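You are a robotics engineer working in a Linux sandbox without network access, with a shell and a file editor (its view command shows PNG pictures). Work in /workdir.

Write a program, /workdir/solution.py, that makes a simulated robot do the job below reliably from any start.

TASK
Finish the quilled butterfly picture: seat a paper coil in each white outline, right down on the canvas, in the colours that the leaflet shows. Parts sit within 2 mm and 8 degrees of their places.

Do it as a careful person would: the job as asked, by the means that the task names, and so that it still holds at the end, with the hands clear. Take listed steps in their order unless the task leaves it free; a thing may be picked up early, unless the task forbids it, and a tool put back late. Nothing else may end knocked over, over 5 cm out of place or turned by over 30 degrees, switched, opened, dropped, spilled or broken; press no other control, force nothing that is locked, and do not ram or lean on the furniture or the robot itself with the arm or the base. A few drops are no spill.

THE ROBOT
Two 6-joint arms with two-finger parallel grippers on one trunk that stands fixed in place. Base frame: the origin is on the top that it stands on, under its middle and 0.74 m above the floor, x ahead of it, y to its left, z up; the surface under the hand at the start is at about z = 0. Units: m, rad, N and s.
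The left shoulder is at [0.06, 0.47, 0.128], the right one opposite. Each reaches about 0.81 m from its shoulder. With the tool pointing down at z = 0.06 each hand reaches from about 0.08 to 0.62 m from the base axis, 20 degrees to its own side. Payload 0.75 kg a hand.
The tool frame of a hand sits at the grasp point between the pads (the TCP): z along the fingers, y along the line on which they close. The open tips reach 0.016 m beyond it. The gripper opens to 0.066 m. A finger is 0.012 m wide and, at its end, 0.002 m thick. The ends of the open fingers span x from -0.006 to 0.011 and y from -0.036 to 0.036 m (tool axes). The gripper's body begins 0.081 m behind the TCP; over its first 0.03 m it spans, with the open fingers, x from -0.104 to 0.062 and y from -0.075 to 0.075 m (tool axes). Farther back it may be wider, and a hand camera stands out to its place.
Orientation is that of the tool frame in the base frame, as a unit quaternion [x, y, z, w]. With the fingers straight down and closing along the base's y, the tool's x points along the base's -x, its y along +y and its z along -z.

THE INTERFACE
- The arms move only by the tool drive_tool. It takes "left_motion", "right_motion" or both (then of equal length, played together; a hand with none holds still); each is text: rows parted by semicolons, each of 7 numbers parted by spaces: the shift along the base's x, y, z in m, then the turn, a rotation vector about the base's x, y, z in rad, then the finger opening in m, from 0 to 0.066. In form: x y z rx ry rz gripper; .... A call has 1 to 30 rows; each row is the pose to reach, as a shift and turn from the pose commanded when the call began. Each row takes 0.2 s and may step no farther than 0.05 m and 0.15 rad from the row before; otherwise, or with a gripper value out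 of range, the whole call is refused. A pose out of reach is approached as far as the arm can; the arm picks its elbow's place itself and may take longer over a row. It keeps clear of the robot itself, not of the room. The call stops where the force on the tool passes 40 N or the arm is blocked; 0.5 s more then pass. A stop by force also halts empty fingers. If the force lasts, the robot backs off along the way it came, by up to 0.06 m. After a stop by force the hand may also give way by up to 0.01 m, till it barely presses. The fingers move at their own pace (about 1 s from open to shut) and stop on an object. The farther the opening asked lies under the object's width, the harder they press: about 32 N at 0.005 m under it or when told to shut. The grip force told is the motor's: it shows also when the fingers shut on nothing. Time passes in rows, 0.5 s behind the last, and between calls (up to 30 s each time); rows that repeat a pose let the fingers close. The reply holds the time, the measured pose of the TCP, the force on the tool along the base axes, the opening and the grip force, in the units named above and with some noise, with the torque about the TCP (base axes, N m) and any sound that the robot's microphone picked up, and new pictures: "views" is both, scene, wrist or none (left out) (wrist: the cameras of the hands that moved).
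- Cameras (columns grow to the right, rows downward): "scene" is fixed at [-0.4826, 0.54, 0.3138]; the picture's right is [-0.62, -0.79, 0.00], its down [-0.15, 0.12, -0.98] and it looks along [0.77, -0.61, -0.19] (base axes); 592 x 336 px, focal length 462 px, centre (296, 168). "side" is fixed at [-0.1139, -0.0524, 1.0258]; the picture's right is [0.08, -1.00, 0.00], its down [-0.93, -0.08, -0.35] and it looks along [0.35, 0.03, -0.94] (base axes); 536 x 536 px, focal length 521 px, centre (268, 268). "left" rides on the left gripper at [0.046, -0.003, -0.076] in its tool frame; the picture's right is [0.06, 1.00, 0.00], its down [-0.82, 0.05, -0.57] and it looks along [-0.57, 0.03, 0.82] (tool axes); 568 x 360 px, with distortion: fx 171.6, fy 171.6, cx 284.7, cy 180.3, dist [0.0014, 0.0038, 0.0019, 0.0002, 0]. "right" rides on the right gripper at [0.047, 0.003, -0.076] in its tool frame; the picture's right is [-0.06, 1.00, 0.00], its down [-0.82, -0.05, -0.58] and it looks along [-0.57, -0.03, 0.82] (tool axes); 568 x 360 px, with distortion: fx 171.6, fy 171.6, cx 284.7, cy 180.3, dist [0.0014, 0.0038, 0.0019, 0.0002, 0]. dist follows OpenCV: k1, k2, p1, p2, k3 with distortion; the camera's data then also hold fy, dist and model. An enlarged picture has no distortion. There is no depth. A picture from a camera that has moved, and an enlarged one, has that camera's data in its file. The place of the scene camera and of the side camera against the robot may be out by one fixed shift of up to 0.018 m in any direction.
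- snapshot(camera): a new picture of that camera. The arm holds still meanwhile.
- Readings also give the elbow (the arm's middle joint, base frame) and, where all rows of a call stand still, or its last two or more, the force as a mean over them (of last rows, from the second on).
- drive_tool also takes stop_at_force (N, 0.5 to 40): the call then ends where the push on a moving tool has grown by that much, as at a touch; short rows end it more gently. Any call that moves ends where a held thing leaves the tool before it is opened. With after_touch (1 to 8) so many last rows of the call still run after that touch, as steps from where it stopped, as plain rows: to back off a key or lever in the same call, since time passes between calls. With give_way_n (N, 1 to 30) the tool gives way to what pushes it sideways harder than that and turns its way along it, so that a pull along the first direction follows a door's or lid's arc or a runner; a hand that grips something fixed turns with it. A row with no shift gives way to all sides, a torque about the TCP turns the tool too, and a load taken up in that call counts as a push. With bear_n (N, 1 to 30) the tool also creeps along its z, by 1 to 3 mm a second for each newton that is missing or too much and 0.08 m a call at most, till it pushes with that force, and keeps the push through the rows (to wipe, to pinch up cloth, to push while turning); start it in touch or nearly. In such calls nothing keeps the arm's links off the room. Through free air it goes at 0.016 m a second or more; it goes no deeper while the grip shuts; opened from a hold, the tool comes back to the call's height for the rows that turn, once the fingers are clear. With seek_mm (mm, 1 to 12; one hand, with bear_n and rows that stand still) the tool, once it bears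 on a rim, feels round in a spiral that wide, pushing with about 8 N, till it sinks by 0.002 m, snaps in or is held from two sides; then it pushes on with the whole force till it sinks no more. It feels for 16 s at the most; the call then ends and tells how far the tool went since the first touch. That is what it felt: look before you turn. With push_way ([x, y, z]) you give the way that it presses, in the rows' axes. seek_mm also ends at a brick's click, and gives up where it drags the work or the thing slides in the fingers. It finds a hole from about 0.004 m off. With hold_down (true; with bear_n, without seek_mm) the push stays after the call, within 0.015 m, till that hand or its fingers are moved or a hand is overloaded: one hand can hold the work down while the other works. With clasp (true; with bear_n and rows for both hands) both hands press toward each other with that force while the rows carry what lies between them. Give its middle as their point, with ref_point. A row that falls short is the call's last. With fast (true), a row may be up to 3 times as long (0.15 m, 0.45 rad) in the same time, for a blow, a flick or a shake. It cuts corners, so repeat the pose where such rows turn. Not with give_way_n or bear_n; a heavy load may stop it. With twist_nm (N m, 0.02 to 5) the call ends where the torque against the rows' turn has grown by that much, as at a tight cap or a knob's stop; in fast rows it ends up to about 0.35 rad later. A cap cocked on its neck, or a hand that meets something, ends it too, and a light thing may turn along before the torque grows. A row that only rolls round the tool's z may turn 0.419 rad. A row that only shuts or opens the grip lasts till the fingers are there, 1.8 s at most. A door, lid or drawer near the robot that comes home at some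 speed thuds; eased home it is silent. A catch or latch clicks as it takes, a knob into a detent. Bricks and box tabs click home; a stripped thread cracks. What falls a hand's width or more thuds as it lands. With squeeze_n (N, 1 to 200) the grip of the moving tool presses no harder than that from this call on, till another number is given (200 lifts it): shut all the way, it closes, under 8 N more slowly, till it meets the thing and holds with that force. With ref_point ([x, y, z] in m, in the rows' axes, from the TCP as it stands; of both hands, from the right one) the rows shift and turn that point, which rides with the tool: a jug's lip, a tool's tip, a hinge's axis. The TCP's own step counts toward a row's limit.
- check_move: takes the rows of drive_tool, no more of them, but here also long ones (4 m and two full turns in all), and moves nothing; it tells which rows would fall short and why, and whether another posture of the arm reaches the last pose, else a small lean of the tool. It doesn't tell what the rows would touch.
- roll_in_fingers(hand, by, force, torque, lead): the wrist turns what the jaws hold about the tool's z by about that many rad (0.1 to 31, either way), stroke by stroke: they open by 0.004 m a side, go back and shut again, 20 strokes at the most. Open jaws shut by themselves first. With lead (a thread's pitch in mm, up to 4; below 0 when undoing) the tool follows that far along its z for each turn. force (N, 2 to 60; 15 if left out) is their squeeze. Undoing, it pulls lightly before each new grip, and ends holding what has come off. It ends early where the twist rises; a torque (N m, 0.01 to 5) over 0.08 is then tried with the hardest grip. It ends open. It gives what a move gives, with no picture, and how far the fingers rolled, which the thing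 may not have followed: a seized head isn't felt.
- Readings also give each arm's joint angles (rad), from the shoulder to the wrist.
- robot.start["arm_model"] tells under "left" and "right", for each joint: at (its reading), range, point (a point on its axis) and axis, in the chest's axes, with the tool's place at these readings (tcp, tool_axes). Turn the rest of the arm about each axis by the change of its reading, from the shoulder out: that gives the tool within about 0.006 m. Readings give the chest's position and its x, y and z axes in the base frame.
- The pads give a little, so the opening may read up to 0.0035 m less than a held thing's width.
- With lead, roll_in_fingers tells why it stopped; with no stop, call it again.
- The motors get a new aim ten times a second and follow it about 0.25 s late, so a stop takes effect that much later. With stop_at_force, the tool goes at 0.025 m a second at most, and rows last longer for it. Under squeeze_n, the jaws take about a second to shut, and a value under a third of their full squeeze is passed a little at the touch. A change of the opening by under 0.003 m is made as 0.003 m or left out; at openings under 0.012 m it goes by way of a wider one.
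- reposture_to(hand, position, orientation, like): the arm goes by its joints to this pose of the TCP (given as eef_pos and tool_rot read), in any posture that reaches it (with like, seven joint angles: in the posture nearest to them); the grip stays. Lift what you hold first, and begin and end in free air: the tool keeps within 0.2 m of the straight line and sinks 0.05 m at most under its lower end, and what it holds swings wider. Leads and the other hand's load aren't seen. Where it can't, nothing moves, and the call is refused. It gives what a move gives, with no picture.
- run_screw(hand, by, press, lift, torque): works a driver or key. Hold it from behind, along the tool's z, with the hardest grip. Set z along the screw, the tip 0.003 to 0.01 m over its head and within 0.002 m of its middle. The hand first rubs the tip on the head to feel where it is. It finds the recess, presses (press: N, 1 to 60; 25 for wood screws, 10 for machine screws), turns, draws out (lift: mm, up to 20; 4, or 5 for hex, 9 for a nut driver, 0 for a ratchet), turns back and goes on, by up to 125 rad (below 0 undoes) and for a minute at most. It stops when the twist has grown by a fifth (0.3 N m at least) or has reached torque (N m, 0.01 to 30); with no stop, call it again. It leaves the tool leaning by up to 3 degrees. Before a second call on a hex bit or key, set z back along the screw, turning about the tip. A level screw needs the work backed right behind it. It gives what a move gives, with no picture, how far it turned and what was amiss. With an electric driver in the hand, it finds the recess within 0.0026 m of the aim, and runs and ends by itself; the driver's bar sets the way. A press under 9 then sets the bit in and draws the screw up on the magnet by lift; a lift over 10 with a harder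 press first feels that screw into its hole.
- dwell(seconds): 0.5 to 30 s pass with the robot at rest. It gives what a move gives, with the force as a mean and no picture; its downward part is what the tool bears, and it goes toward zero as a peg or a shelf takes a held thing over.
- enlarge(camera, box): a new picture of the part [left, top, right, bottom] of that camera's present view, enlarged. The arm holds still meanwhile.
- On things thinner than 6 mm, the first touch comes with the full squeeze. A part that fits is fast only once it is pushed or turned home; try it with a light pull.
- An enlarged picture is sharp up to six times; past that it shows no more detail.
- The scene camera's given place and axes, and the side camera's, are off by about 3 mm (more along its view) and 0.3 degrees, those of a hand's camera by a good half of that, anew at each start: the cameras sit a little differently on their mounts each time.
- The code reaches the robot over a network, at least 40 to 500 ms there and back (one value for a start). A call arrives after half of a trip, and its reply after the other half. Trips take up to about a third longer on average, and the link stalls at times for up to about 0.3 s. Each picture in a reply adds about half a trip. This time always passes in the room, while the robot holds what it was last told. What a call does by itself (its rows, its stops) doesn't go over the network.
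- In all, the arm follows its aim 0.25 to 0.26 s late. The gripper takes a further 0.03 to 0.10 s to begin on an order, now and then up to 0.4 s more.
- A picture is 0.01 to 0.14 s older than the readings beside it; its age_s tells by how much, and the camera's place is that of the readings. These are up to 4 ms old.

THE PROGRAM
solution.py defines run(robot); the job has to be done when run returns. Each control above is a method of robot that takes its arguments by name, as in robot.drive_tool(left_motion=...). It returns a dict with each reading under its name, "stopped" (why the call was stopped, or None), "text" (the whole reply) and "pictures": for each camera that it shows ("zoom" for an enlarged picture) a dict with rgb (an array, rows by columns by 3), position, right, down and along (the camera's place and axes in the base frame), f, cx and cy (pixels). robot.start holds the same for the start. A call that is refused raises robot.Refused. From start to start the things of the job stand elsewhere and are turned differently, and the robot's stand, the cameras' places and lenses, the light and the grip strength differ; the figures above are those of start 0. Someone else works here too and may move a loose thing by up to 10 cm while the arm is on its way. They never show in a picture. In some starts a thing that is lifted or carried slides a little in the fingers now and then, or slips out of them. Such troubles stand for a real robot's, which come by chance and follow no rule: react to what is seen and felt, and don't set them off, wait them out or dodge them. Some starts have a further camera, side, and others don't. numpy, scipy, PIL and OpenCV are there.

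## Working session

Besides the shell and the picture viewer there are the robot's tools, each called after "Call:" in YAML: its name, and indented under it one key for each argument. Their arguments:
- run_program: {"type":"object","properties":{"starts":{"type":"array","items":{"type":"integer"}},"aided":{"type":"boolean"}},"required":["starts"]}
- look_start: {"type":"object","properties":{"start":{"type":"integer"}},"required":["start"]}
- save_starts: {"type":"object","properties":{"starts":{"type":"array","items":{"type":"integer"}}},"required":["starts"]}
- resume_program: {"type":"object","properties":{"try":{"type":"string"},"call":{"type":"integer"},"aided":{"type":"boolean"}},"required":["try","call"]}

Start 0 reads:
time: 0.0
left_eef_pos: [0.3141, 0.164, 0.2564]
left_tool_rot: [0.0, 1.0, 0.004, -0.004]
left_force: [0.1, 0.5, -0.5]
left_ft_torque: [0.03, 0.02, -0.01]
left_finger_gap: 0.0659
left_grip_force: 0.1
left_joint angles: [0.878, 0.148, 0.0, 1.288, 0.0, 1.717, 0.876]
left_elbow: [0.1262, 0.3912, 0.4158]
right_eef_pos: [0.3324, -0.1222, 0.2545]
right_tool_rot: [-0.001, 1.0, -0.004, -0.003]
right_force: [0.6, 0.2, -0.1]
right_ft_torque: [-0.01, -0.01, -0.03]
right_finger_gap: 0.0659
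right_grip_force: 0.0
right_joint angles: [0.906, 0.316, 0.0, 1.054, 0.0, 1.784, 0.904]
right_elbow: [0.153, -0.352, 0.3949]
chest position: [0.0, 0.0, 0.1281]
chest axes: [[1.0, 0.0004, 0.0], [-0.0004, 1.0, 0.0], [0.0, 0.0, 1.0]]
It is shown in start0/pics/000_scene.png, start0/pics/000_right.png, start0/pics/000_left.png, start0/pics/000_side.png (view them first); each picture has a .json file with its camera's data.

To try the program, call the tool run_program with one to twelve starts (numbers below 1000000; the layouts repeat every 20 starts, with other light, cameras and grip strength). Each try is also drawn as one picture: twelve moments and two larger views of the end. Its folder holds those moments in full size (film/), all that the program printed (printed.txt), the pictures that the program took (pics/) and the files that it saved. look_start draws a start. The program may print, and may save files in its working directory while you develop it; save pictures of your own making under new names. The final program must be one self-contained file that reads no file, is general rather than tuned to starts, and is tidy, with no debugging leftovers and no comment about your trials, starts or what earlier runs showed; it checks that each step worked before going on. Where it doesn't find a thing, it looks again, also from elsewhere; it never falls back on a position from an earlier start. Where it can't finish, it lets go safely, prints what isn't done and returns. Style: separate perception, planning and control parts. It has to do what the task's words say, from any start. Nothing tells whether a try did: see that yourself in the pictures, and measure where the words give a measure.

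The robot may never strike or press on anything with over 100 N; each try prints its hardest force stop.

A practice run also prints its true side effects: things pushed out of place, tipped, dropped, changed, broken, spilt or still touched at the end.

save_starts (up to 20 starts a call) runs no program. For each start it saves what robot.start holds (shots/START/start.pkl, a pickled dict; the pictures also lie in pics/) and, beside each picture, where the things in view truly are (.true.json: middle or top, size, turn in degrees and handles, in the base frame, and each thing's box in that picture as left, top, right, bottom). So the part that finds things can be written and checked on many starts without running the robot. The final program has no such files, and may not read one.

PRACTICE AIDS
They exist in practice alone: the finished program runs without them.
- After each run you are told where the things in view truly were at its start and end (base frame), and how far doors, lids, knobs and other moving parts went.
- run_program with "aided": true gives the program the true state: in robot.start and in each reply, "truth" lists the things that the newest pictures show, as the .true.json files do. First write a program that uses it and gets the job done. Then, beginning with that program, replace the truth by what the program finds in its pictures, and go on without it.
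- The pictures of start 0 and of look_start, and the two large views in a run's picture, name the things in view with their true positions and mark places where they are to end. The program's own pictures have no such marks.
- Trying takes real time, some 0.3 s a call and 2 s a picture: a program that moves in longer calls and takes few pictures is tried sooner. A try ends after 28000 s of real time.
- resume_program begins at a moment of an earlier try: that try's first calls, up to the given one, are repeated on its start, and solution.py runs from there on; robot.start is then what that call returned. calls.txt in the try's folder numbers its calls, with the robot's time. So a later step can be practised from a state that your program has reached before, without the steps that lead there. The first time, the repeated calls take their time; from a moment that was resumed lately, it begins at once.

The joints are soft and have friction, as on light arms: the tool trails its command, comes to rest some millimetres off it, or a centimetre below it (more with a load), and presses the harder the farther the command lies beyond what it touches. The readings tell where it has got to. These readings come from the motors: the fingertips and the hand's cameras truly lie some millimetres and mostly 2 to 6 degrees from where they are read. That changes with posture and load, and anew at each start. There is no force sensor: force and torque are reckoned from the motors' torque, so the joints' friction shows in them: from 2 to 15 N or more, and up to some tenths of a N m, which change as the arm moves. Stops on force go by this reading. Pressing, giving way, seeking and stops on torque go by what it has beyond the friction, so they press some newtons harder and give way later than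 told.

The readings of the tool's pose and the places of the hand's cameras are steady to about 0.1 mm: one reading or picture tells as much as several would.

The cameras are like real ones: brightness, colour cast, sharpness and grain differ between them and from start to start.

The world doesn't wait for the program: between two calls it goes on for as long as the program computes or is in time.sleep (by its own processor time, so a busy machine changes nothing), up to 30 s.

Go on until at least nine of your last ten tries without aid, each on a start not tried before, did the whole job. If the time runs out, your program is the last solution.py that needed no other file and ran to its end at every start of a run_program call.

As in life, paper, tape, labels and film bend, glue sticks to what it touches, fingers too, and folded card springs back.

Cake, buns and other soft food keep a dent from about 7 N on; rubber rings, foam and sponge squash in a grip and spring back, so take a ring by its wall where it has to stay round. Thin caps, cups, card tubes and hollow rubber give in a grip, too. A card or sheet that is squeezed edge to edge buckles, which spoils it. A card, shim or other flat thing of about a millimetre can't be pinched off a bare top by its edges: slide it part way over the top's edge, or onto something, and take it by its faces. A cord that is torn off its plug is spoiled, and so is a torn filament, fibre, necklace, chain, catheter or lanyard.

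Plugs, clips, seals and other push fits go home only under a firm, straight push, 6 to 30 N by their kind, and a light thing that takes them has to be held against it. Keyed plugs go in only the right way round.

```bash
cd /workdir; ls -laR . | head -60; nproc; free -g; python3 -V
```

```text
.:
total 16
drwxr-xr-x  4 agent agent 4096 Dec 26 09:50 .
drwxr-xr-x 22 root  root  4096 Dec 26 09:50 ..
drwxr-xr-x  2 agent agent 4096 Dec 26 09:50 pics
drwxr-xr-x  3 agent agent 4096 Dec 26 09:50 start0

./pics:
total 8
drwxr-xr-x 2 agent agent 4096 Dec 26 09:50 .
drwxr-xr-x 4 agent agent 4096 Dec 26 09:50 ..

./start0:
total 12
drwxr-xr-x 3 agent agent 4096 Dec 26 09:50 .
drwxr-xr-x 4 agent agent 4096 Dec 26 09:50 ..
drwxr-xr-x 2 agent agent 4096 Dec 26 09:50 pics

./start0/pics:
total 1316
drwxr-xr-x 2 agent agent   4096 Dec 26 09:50 .
drwxr-xr-x 3 agent agent   4096 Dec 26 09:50 ..
-rw-r--r-- 1 agent agent    275 Jan  1  1970 000_left.json
-rw-r--r-- 1 agent agent 258832 Jan  1  1970 000_left.png
-rw-r--r-- 1 agent agent    276 Jan  1  1970 000_right.json
-rw-r--r-- 1 agent agent 255512 Jan  1  1970 000_right.png
-rw-r--r-- 1 agent agent    198 Jan  1  1970 000_scene.json
-rw-r--r-- 1 agent agent 337724 Jan  1  1970 000_scene.png
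-rw-r--r-- 1 agent agent    198 Jan  1  1970 000_side.json
-rw-r--r-- 1 agent agent 461904 Jan  1  1970 000_side.png
2
               total        used        free      shared  buff/cache   available
Mem:               3           0           3           0           0           3
Swap:              0           0           0
Python 3.13.15
```

View /workdir/start0/pics/000_scene.png

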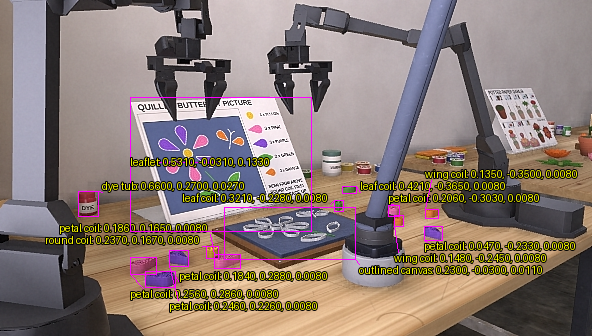

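View /workdir/start0/pics/000_side.png

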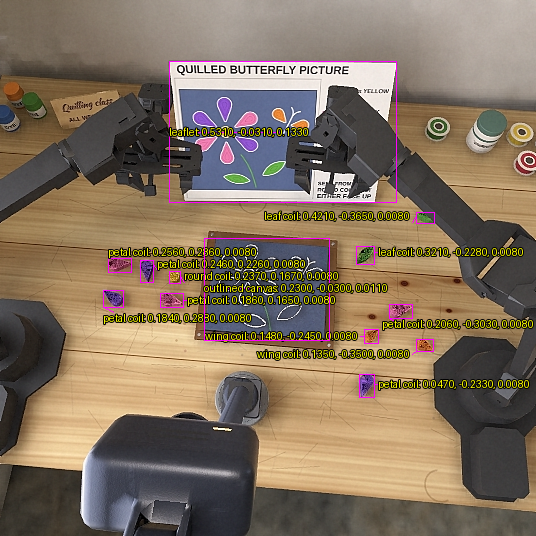

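View /workdir/start0/pics/000_left.png

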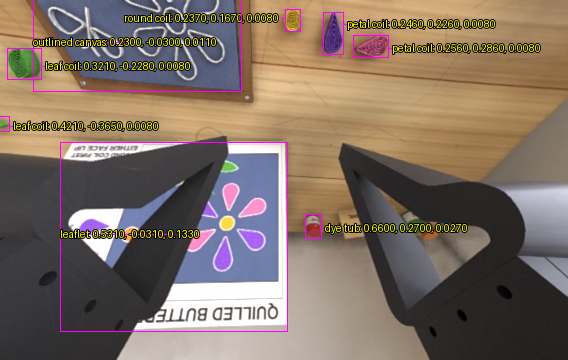

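View /workdir/start0/pics/000_right.png

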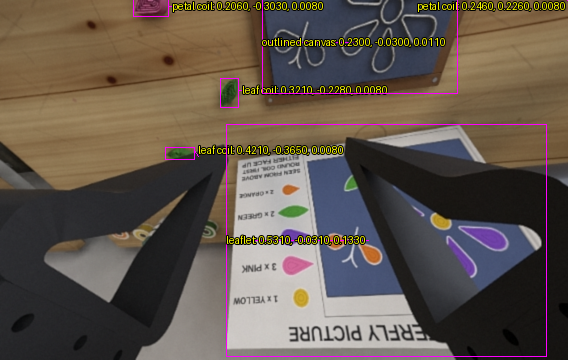

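Call:
save_starts:
  starts: [0,1,2,3,4,5,6,7,8,9,10,11,12,13,14,15,16,17,18,19]

```text
shots/0: start.pkl, pics/000_scene.true.json, pics/000_right.true.json, pics/000_left.true.json, pics/000_side.true.json
shots/1: start.pkl, pics/000_scene.true.json, pics/000_right.true.json, pics/000_left.true.json, pics/000_side.true.json
shots/2: start.pkl, pics/000_scene.true.json, pics/000_right.true.json, pics/000_left.true.json, pics/000_side.true.json
shots/3: start.pkl, pics/000_scene.true.json, pics/000_right.true.json, pics/000_left.true.json, pics/000_side.true.json
shots/4: start.pkl, pics/000_scene.true.json, pics/000_right.true.json, pics/000_left.true.json, pics/000_side.true.json
shots/5: start.pkl, pics/000_scene.true.json, pics/000_right.true.json, pics/000_left.true.json, pics/000_side.true.json
shots/6: start.pkl, pics/000_scene.true.json, pics/000_right.true.json, pics/000_left.true.json, pics/000_side.true.json
shots/7: start.pkl, pics/000_scene.true.json, pics/000_right.true.json, pics/000_left.true.json, pics/000_side.true.json
shots/8: start.pkl, pics/000_scene.true.json, pics/000_right.true.json, pics/000_left.true.json, pics/000_side.true.json
shots/9: start.pkl, pics/000_scene.true.json, pics/000_right.true.json, pics/000_left.true.json, pics/000_side.true.json
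shots/10: start.pkl, pics/000_scene.true.json, pics/000_right.true.json, pics/000_left.true.json, pics/000_side.true.json
shots/11: start.pkl, pics/000_scene.true.json, pics/000_right.true.json, pics/000_left.true.json, pics/000_side.true.json
shots/12: start.pkl, pics/000_scene.true.json, pics/000_right.true.json, pics/000_left.true.json, pics/000_side.true.json
shots/13: start.pkl, pics/000_scene.true.json, pics/000_right.true.json, pics/000_left.true.json, pics/000_side.true.json
shots/14: start.pkl, pics/000_scene.true.json, pics/000_right.true.json, pics/000_left.true.json, pics/000_side.true.json
shots/15: start.pkl, pics/000_scene.true.json, pics/000_right.true.json, pics/000_left.true.json, pics/000_side.true.json
shots/16: start.pkl, pics/000_scene.true.json, pics/000_right.true.json, pics/000_left.true.json, pics/000_side.true.json
shots/17: start.pkl, pics/000_scene.true.json, pics/000_right.true.json, pics/000_left.true.json, pics/000_side.true.json
shots/18: start.pkl, pics/000_scene.true.json, pics/000_right.true.json, pics/000_left.true.json, pics/000_side.true.json
shots/19: start.pkl, pics/000_scene.true.json, pics/000_right.true.json, pics/000_left.true.json, pics/000_side.true.json
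```

```bash
cd /workdir; cat start0/pics/*.json; ls -R shots | head -40
```

```text
{"position": [0.2679, 0.1603, 0.3335], "right": [-0.0597, 0.9982, 0.0093], "down": [0.8204, 0.0437, 0.5701], "along": [0.5687, 0.0417, -0.8215], "f": 171.6, "cx": 284.7, "cy": 180.3, "fy": 171.6, "dist": [0.0014, 0.0038, 0.0019, 0.0002, 0], "model": "radial", "age_s": 0.028}{"position": [0.2856, -0.1204, 0.3307], "right": [0.057, 0.9983, -0.0101], "down": [0.8203, -0.0412, 0.5705], "along": [0.5691, -0.0409, -0.8213], "f": 171.6, "cx": 284.7, "cy": 180.3, "fy": 171.6, "dist": [0.0014, 0.0038, 0.0019, 0.0002, 0], "model": "radial", "age_s": 0.05}{"position": [-0.4826, 0.54, 0.3138], "right": [-0.6187, -0.7856, 0.0], "down": [-0.1504, 0.1185, -0.9815], "along": [0.7711, -0.6073, -0.1915], "f": 461.6, "cx": 296.0, "cy": 168.0, "age_s": 0.075}{"position": [-0.1139, -0.0524, 1.0258], "right": [0.0831, -0.9965, 0.0], "down": [-0.934, -0.0779, -0.3488], "along": [0.3476, 0.029, -0.9372], "f": 521.0, "cx": 268.0, "cy": 268.0, "age_s": 0.069}shots:
0
1
10
11
12
13
14
15
16
17
18
19
2
3
4
5
6
7
8
9

shots/0:
pics
start.pkl

shots/0/pics:
000_left.json
000_left.png
000_left.true.json
000_right.json
000_right.png
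000_right.true.json
000_scene.json
000_scene.png
000_scene.true.json
000_side.json
000_side.png
000_side.true.json
```

```bash
cd /workdir; cat shots/0/pics/000_side.true.json; echo; python3 -c "
import pickle
d=pickle.load(open('shots/0/start.pkl','rb'))
for k,v in d.items():
    if k=='pictures':
        for c,p in v.items(): print(c,{a:(b if a!='rgb' else b.shape) for a,b in p.items()})
    else: print(k,':',v)
"; pip list 2>/dev/null
```

```text
{"time_s": 0.0, "things": [{"name": "round coil", "centre": [0.237, 0.167, 0.008], "size": [0.022, 0.022, 0.015], "yaw": 118.0, "tilt": 0, "foot_top_z": [0.0, 0.015], "box": [169, 271, 180, 283]}, {"name": "petal coil", "centre": [0.256, 0.286, 0.008], "size": [0.046, 0.026, 0.015], "yaw": 100.0, "tilt": 0, "foot_top_z": [0.0, 0.015], "box": [108, 258, 131, 272]}, {"name": "petal coil", "centre": [0.184, 0.288, 0.008], "size": [0.046, 0.026, 0.015], "yaw": -119.0, "tilt": 0, "foot_top_z": [0.0, 0.015], "box": [103, 290, 123, 307]}, {"name": "petal coil", "centre": [0.047, -0.233, 0.008], "size": [0.046, 0.026, 0.015], "yaw": -14.0, "tilt": 0, "foot_top_z": [0.0, 0.015], "box": [359, 374, 374, 397]}, {"name": "petal coil", "centre": [0.186, 0.165, 0.008], "size": [0.046, 0.026, 0.015], "yaw": 78.0, "tilt": 0, "foot_top_z": [0.0, 0.015], "box": [160, 293, 183, 307]}, {"name": "petal coil", "centre": [0.206, -0.303, 0.008], "size": [0.046, 0.026, 0.015], "yaw": 108.0, "tilt": 0, "foot_top_z": [0.0, 0.015], "box": [389, 304, 412, 318]}, {"name": "petal coil", "centre": [0.246, 0.226, 0.008], "size": [0.046, 0.026, 0.015], "yaw": 13.0, "tilt": 0, "foot_top_z": [0.0, 0.015], "box": [140, 260, 153, 282]}, {"name": "leaf coil", "centre": [0.321, -0.228, 0.008], "size": [0.052, 0.021, 0.015], "yaw": 139.0, "tilt": 0, "foot_top_z": [0.0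, 0.015], "box": [356, 246, 374, 264]}, {"name": "leaf coil", "centre": [0.421, -0.365, 0.008], "size": [0.052, 0.021, 0.015], "yaw": -98.0, "tilt": 0, "foot_top_z": [0.0, 0.015], "box": [416, 212, 434, 223]}, {"name": "wing coil", "centre": [0.148, -0.245, 0.008], "size": [0.032, 0.021, 0.015], "yaw": 134.0, "tilt": 0, "foot_top_z": [0.0, 0.015], "box": [364, 329, 378, 343]}, {"name": "wing coil", "centre": [0.135, -0.35, 0.008], "size": [0.032, 0.021, 0.015], "yaw": 63.0, "tilt": 0, "foot_top_z": [0.0, 0.015], "box": [416, 339, 433, 351]}, {"name": "leaflet", "centre": [0.531, -0.031, 0.133], "size": [0.42, 0.193, 0.265], "yaw": -86.0, "tilt": 0, "foot_top_z": [0.0, 0.265], "box": [169, 61, 396, 202]}, {"name": "outlined canvas", "centre": [0.23, -0.03, 0.011], "size": [0.24, 0.2, 0.022], "yaw": -90.0, "tilt": 0, "foot_top_z": [0.0, 0.022], "box": [204, 238, 329, 340]}, {"name": "dye tub", "centre": [0.66, 0.27, 0.027], "size": [0.04, 0.04, 0.053], "yaw": -105.0, "tilt": 0, "foot_top_z": [0.0, 0.053]}]}
stopped : None
text : time: 0.0
left_eef_pos: [0.3141, 0.164, 0.2564]
left_tool_rot: [0.0, 1.0, 0.004, -0.004]
left_force: [0.1, 0.5, -0.5]
left_ft_torque: [0.03, 0.02, -0.01]
left_finger_gap: 0.0659
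left_grip_force: 0.1
left_joint angles: [0.878, 0.148, 0.0, 1.288, 0.0, 1.717, 0.876]
left_elbow: [0.1262, 0.3912, 0.4158]
right_eef_pos: [0.3324, -0.1222, 0.2545]
right_tool_rot: [-0.001, 1.0, -0.004, -0.003]
right_force: [0.6, 0.2, -0.1]
right_ft_torque: [-0.01, -0.01, -0.03]
right_finger_gap: 0.0659
right_grip_force: 0.0
right_joint angles: [0.906, 0.316, 0.0, 1.054, 0.0, 1.784, 0.904]
right_elbow: [0.153, -0.352, 0.3949]
chest position: [0.0, 0.0, 0.1281]
chest axes: [[1.0, 0.0004, 0.0], [-0.0004, 1.0, 0.0], [0.0, 0.0, 1.0]]
time : 0.0
left_eef_pos : [0.3141, 0.164, 0.2564]
left_tool_rot : [0.0, 1.0, 0.004, -0.004]
left_force : [0.1, 0.5, -0.5]
left_ft_torque : [0.03, 0.02, -0.01]
left_finger_gap : 0.0659
left_grip_force : 0.1
left_joint angles : [0.878, 0.148, 0.0, 1.288, 0.0, 1.717, 0.876]
left_elbow : [0.1262, 0.3912, 0.4158]
right_eef_pos : [0.3324, -0.1222, 0.2545]
right_tool_rot : [-0.001, 1.0, -0.004, -0.003]
right_force : [0.6, 0.2, -0.1]
right_ft_torque : [-0.01, -0.01, -0.03]
right_finger_gap : 0.0659
right_grip_force : 0.0
right_joint angles : [0.906, 0.316, 0.0, 1.054, 0.0, 1.784, 0.904]
right_elbow : [0.153, -0.352, 0.3949]
chest position : [0.0, 0.0, 0.1281]
chest axes : [[1.0, 0.0004, 0.0], [-0.0004, 1.0, 0.0], [0.0, 0.0, 1.0]]
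scene {'position': array([-0.4826,  0.54  ,  0.3138]), 'right': array([-0.6187, -0.7856,  0.    ]), 'down': array([-0.1504,  0.1185, -0.9815]), 'along': array([ 0.7711, -0.6073, -0.1915]), 'f': 461.6, 'cx': 296.0, 'cy': 168.0, 'age_s': 0.075, 'rgb': (336, 592, 3)}
right {'position': array([ 0.2856, -0.1204,  0.3307]), 'right': array([ 0.057 ,  0.9983, -0.0101]), 'down': array([ 0.8203, -0.0412,  0.5705]), 'along': array([ 0.5691, -0.0409, -0.8213]), 'f': 171.6, 'cx': 284.7, 'cy': 180.3, 'fy': 171.6, 'dist': array([0.0014, 0.0038, 0.0019, 0.0002, 0.    ]), 'model': 'radial', 'age_s': 0.05, 'rgb': (360, 568, 3)}
left {'position': array([0.2679, 0.1603, 0.3335]), 'right': array([-0.0597,  0.9982,  0.0093]), 'down': array([0.8204, 0.0437, 0.5701]), 'along': array([ 0.5687,  0.0417, -0.8215]), 'f': 171.6, 'cx': 284.7, 'cy': 180.3, 'fy': 171.6, 'dist': array([0.0014, 0.0038, 0.0019, 0.0002, 0.    ]), 'model': 'radial', 'age_s': 0.028, 'rgb': (360, 568, 3)}
side {'position': array([-0.1139, -0.0524,  1.0258]), 'right': array([ 0.0831, -0.9965,  0.    ]), 'down': array([-0.934 , -0.0779, -0.3488]), 'along': array([ 0.3476,  0.029 , -0.9372]), 'f': 521.0, 'cx': 268.0, 'cy': 268.0, 'age_s': 0.069, 'rgb': (536, 536, 3)}
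arm_model : {'left': {'at': [0.87773, 0.14853, 0.0, 1.28805, 0.00052, 1.71775, 0.87581], 'range': [[-3.05433, 3.05433], [-1.81514, 1.22173], [0.0, 0.0], [0.03491, 3.10669], [-3.05433, 3.05433], [-1.8326, 2.19911], [-3.05433, 3.05433]], 'point': [[0.06, 0.47, -0.048], [0.06, 0.47, 0.0], [0.06, 0.47, 0.0], [0.126, 0.3906, 0.2879], [0.2526, 0.2381, 0.3147], [0.3159, 0.1619, 0.3281], [0.315, 0.1629, 0.2233]], 'axis': [[0.0, 0.0, -1.0], [0.7693, 0.6389, 0.0], [0.0, 0.0, 0.0], [0.7693, 0.6389, 0.0], [-0.6332, 0.7623, -0.1338], [0.7693, 0.6389, -0.0005], [0.0086, -0.0095, 0.9999]], 'slides': [False, False, False, False, False, False, False], 'tcp': [0.3143, 0.1638, 0.1283], 'tool_axes': [[-1.0, 0.0011, 0.0078], [0.0011, 1.0, 0.0095], [-0.0078, 0.0095, -0.9999]]}, 'right': {'at': [0.906, 0.3159, 0.0, 1.0547, 0.00035, 1.78338, 0.90356], 'range': [[-3.05433, 3.05433], [-1.81514, 1.22173], [0.0, 0.0], [0.03491, 3.10669], [-3.05433, 3.05433], [-1.8326, 2.19911], [-3.05433, 3.05433]], 'point': [[0.06, -0.47, -0.048], [0.06, -0.47, 0.0], [0.06, -0.47, 0.0], [0.1524, -0.3521, 0.2667], [0.2733, -0.1978, 0.3065], [0.3338, -0.1207, 0.3264], [0.333, -0.1217, 0.2216]], 'axis': [[0.0, 0.0, 1.0], [-0.787, 0.6169, 0.0], [0.0, 0.0, 0.0], [-0.787, 0.6169, 0.0], [0.6046, 0.7713, 0.1989], [-0.7871, 0.6169, 0.0003], [-0.0078, -0.0095, -0.9999]], 'slides': [False, False, False, False, False, False, False], 'tcp': [0.3323, -0.1226, 0.1266], 'tool_axes': [[-1.0, -0.0017, 0.007], [-0.0018, 1.0, -0.0095], [-0.007, -0.0095, -0.9999]]}}
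```

```bash
cd /workdir; python3 -c "
import numpy, scipy, cv2, PIL; print(numpy.__version__, scipy.__version__, cv2.__version__, PIL.__version__)"
mkdir -p v; cat > sheet.py <<'E'
import pickle, numpy as np, cv2, json
from PIL import Image
for cam in ['side','scene','left','right']:
    ims=[]
    for s in range(20):
        d=pickle.load(open(f'shots/{s}/start.pkl','rb'))
        p=d['pictures'].get(cam)
        if p is None: print('no',cam,s); continue
        im=p['rgb'].copy()
        cv2.putText(im,str(s),(5,25),0,0.9,(255,0,0),2)
        ims.append(im)
        print(cam,s,im.shape,np.round(p['position'],3),p['f'],p['cx'],p['cy'],p.get('dist'))
    H=max(i.shape[0] for i in ims);W=max(i.shape[1] for i in ims)
    for part in range(0,len(ims),9):
        sub=ims[part:part+9]
        S=np.zeros((H*3,W*3,3),np.uint8)
        for k,i in enumerate(sub):
            S[k//3*H:k//3*H+i.shape[0],k%3*W:k%3*W+i.shape[1]]=i
        Image.fromarray(S).save(f'v/sheet_{cam}_{part//9}.png')
E
python3 sheet.py
```

```text
2.3.5 1.16.1 4.12.0 12.3.0
side 0 (536, 536, 3) [-0.114 -0.052  1.026] 521.0 268.0 268.0 None
side 1 (536, 536, 3) [-0.174  0.005  1.336] 676.4 268.0 268.0 None
side 2 (536, 536, 3) [ 0.149 -0.256  1.014] 518.7 268.0 268.0 None
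side 3 (536, 536, 3) [-0.096 -0.253  1.368] 627.0 268.0 268.0 None
side 4 (536, 536, 3) [ 0.06  -0.134  1.019] 493.3 268.0 268.0 None
side 5 (536, 536, 3) [-0.204  0.18   1.321] 734.4 268.0 268.0 None
side 6 (536, 536, 3) [-0.066  0.203  1.364] 715.2 268.0 268.0 None
side 7 (536, 536, 3) [ 0.031 -0.005  1.034] 492.9 268.0 268.0 None
side 8 (536, 536, 3) [-0.067 -0.406  1.322] 736.3 268.0 268.0 None
side 9 (536, 536, 3) [ 0.04 -0.15  1.03] 466.7 268.0 268.0 None
side 10 (536, 536, 3) [0.007 0.    1.045] 489.6 268.0 268.0 None
side 11 (536, 536, 3) [-0.039 -0.029  1.032] 530.8 268.0 268.0 None
side 12 (536, 536, 3) [ 0.029 -0.035  1.033] 470.5 268.0 268.0 None
side 13 (536, 536, 3) [0.571 0.261 0.97 ] 486.2 268.0 268.0 None
side 14 (536, 536, 3) [-0.328 -1.135  1.188] 736.3 268.0 268.0 None
side 15 (536, 536, 3) [-0.047 -0.145  0.984] 458.4 268.0 268.0 None
side 16 (536, 536, 3) [0.046 0.128 0.99 ] 570.8 268.0 268.0 None
side 17 (536, 536, 3) [-0.128 -0.131  1.297] 736.3 268.0 268.0 None
side 18 (536, 536, 3) [ 0.134 -0.195  0.992] 520.4 268.0 268.0 None
side 19 (536, 536, 3) [-3.000e-03 -1.000e-03  1.053e+00] 597.5 268.0 268.0 None
scene 0 (336, 592, 3) [-0.483  0.54   0.314] 461.6 296.0 168.0 None
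scene 1 (336, 592, 3) [ 0.337 -0.828  0.458] 397.5 296.0 168.0 None
scene 2 (336, 592, 3) [ 0.157 -0.862  0.41 ] 461.6 296.0 168.0 None
scene 3 (336, 592, 3) [-0.292 -0.692  0.496] 461.6 296.0 168.0 None
scene 4 (336, 592, 3) [-0.395  0.519  0.45 ] 413.9 296.0 168.0 None
scene 5 (336, 592, 3) [-0.486  0.509  0.31 ] 461.6 296.0 168.0 None
scene 6 (336, 592, 3) [ 0.228 -0.776  0.395] 444.0 296.0 168.0 None
scene 7 (336, 592, 3) [ 0.518 -0.854  0.358] 414.8 296.0 168.0 None
scene 8 (336, 592, 3) [-0.019 -0.936  0.433] 454.6 296.0 168.0 None
scene 9 (336, 592, 3) [ 0.613 -0.766  0.424] 415.7 296.0 168.0 None
scene 10 (336, 592, 3) [ 0.602 -1.029  0.641] 461.6 296.0 168.0 None
scene 11 (336, 592, 3) [ 0.544 -0.819  0.336] 415.0 296.0 168.0 None
scene 12 (336, 592, 3) [ 0.517 -0.831  0.348] 442.4 296.0 168.0 None
scene 13 (336, 592, 3) [-0.156  0.677  0.41 ] 461.6 296.0 168.0 None
scene 14 (336, 592, 3) [ 0.435 -0.774  0.513] 422.3 296.0 168.0 None
scene 15 (336, 592, 3) [-0.359  0.435  0.527] 459.1 296.0 168.0 None
scene 16 (336, 592, 3) [ 0.374 -0.764  0.364] 461.6 296.0 168.0 None
scene 17 (336, 592, 3) [ 0.336 -0.856  0.332] 461.6 296.0 168.0 None
scene 18 (336, 592, 3) [ 0.273 -0.833  0.345] 440.6 296.0 168.0 None
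scene 19 (336, 592, 3) [ 0.441 -1.15   0.566] 461.6 296.0 168.0 None
left 0 (360, 568, 3) [0.268 0.16  0.334] 171.6 284.7 180.3 [0.0014 0.0038 0.0019 0.0002 0.    ]
left 1 (360, 568, 3) [0.258 0.178 0.341] 171.6 284.7 180.3 [0.0014 0.0038 0.0019 0.0002 0.    ]
left 2 (360, 568, 3) [0.277 0.143 0.318] 171.6 284.7 180.3 [0.0014 0.0038 0.0019 0.0002 0.    ]
left 3 (360, 568, 3) [0.3   0.233 0.326] 171.6 284.7 180.3 [0.0014 0.0038 0.0019 0.0002 0.    ]
left 4 (360, 568, 3) [0.29  0.247 0.353] 171.6 284.7 180.3 [0.0014 0.0038 0.0019 0.0002 0.    ]
left 5 (360, 568, 3) [0.285 0.121 0.291] 171.6 284.7 180.3 [0.0014 0.0038 0.0019 0.0002 0.    ]
left 6 (360, 568, 3) [0.272 0.381 0.374] 171.6 284.7 180.3 [0.0014 0.0038 0.0019 0.0002 0.    ]
left 7 (360, 568, 3) [0.312 0.214 0.314] 171.6 284.7 180.3 [0.0014 0.0038 0.0019 0.0002 0.    ]
left 8 (360, 568, 3) [0.296 0.088 0.29 ] 171.6 284.7 180.3 [0.0014 0.0038 0.0019 0.0002 0.    ]
left 9 (360, 568, 3) [0.229 0.221 0.397] 171.6 284.7 180.3 [0.0014 0.0038 0.0019 0.0002 0.    ]
left 10 (360, 568, 3) [0.33  0.284 0.326] 171.6 284.7 180.3 [0.0014 0.0038 0.0019 0.0002 0.    ]
left 11 (360, 568, 3) [0.274 0.15  0.361] 171.6 284.7 180.3 [0.0014 0.0038 0.0019 0.0002 0.    ]
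left 12 (360, 568, 3) [0.278 0.262 0.368] 171.6 284.7 180.3 [0.0014 0.0038 0.0019 0.0002 0.    ]
left 13 (360, 568, 3) [0.298 0.235 0.291] 171.6 284.7 180.3 [0.0014 0.0038 0.0019 0.0002 0.    ]
left 14 (360, 568, 3) [0.275 0.364 0.378] 171.6 284.7 180.3 [0.0014 0.0038 0.0019 0.0002 0.    ]
left 15 (360, 568, 3) [0.288 0.114 0.29 ] 171.6 284.7 180.3 [0.0014 0.0038 0.0019 0.0002 0.    ]
left 16 (360, 568, 3) [0.285 0.252 0.36 ] 171.6 284.7 180.3 [0.0014 0.0038 0.0019 0.0002 0.    ]
left 17 (360, 568, 3) [0.315 0.208 0.291] 171.6 284.7 180.3 [0.0014 0.0038 0.0019 0.0002 0.    ]
left 18 (360, 568, 3) [0.293 0.243 0.292] 171.6 284.7 180.3 [0.0014 0.0038 0.0019 0.0002 0.    ]
left 19 (360, 568, 3) [0.325 0.191 0.291] 171.6 284.7 180.3 [0.0014 0.0038 0.0019 0.0002 0.    ]
right 0 (360, 568, 3) [ 0.286 -0.12   0.331] 171.6 284.7 180.3 [0.0014 0.0038 0.0019 0.0002 0.    ]
right 1 (360, 568, 3) [ 0.235 -0.066  0.342] 171.6 284.7 180.3 [0.0014 0.0038 0.0019 0.0002 0.    ]
right 2 (360, 568, 3) [ 0.29  -0.111  0.29 ] 171.6 284.7 180.3 [0.0014 0.0038 0.0019 0.0002 0.    ]
right 3 (360, 568, 3) [ 0.294 -0.088  0.288] 171.6 284.7 180.3 [0.0014 0.0038 0.0019 0.0002 0.    ]
right 4 (360, 568, 3) [ 0.234 -0.064  0.325] 171.6 284.7 180.3 [0.0014 0.0038 0.0019 0.0002 0.    ]
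right 5 (360, 568, 3) [ 0.282 -0.126  0.29 ] 171.6 284.7 180.3 [0.0014 0.0038 0.0019 0.0002 0.    ]
right 6 (360, 568, 3) [0.244 0.013 0.287] 171.6 284.7 180.3 [0.0014 0.0038 0.0019 0.0002 0.    ]
right 7 (360, 568, 3) [ 0.286 -0.122  0.289] 171.6 284.7 180.3 [0.0014 0.0038 0.0019 0.0002 0.    ]
right 8 (360, 568, 3) [ 0.26  -0.174  0.369] 171.6 284.7 180.3 [0.0014 0.0038 0.0019 0.0002 0.    ]
right 9 (360, 568, 3) [ 0.234 -0.072  0.324] 171.6 284.7 180.3 [0.0014 0.0038 0.0019 0.0002 0.    ]
right 10 (360, 568, 3) [ 0.242 -0.017  0.337] 171.6 284.7 180.3 [0.0014 0.0038 0.0019 0.0002 0.    ]
right 11 (360, 568, 3) [ 0.295 -0.087  0.289] 171.6 284.7 180.3 [0.0014 0.0038 0.0019 0.0002 0.    ]
right 12 (360, 568, 3) [ 0.239 -0.042  0.288] 171.6 284.7 180.3 [0.0014 0.0038 0.0019 0.0002 0.    ]
right 13 (360, 568, 3) [ 0.241 -0.033  0.288] 171.6 284.7 180.3 [0.0014 0.0038 0.0019 0.0002 0.    ]
right 14 (360, 568, 3) [ 0.242 -0.02   0.334] 171.6 284.7 180.3 [0.0014 0.0038 0.0019 0.0002 0.    ]
right 15 (360, 568, 3) [ 0.285 -0.117  0.337] 171.6 284.7 180.3 [0.0014 0.0038 0.0019 0.0002 0.    ]
right 16 (360, 568, 3) [ 0.245 -0.017  0.288] 171.6 284.7 180.3 [0.0014 0.0038 0.0019 0.0002 0.    ]
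right 17 (360, 568, 3) [ 0.232 -0.072  0.332] 171.6 284.7 180.3 [0.0014 0.0038 0.0019 0.0002 0.    ]
right 18 (360, 568, 3) [ 0.304 -0.042  0.288] 171.6 284.7 180.3 [0.0014 0.0038 0.0019 0.0002 0.    ]
right 19 (360, 568, 3) [ 0.298 -0.082  0.289] 171.6 284.7 180.3 [0.0014 0.0038 0.0019 0.0002 0.    ]
```

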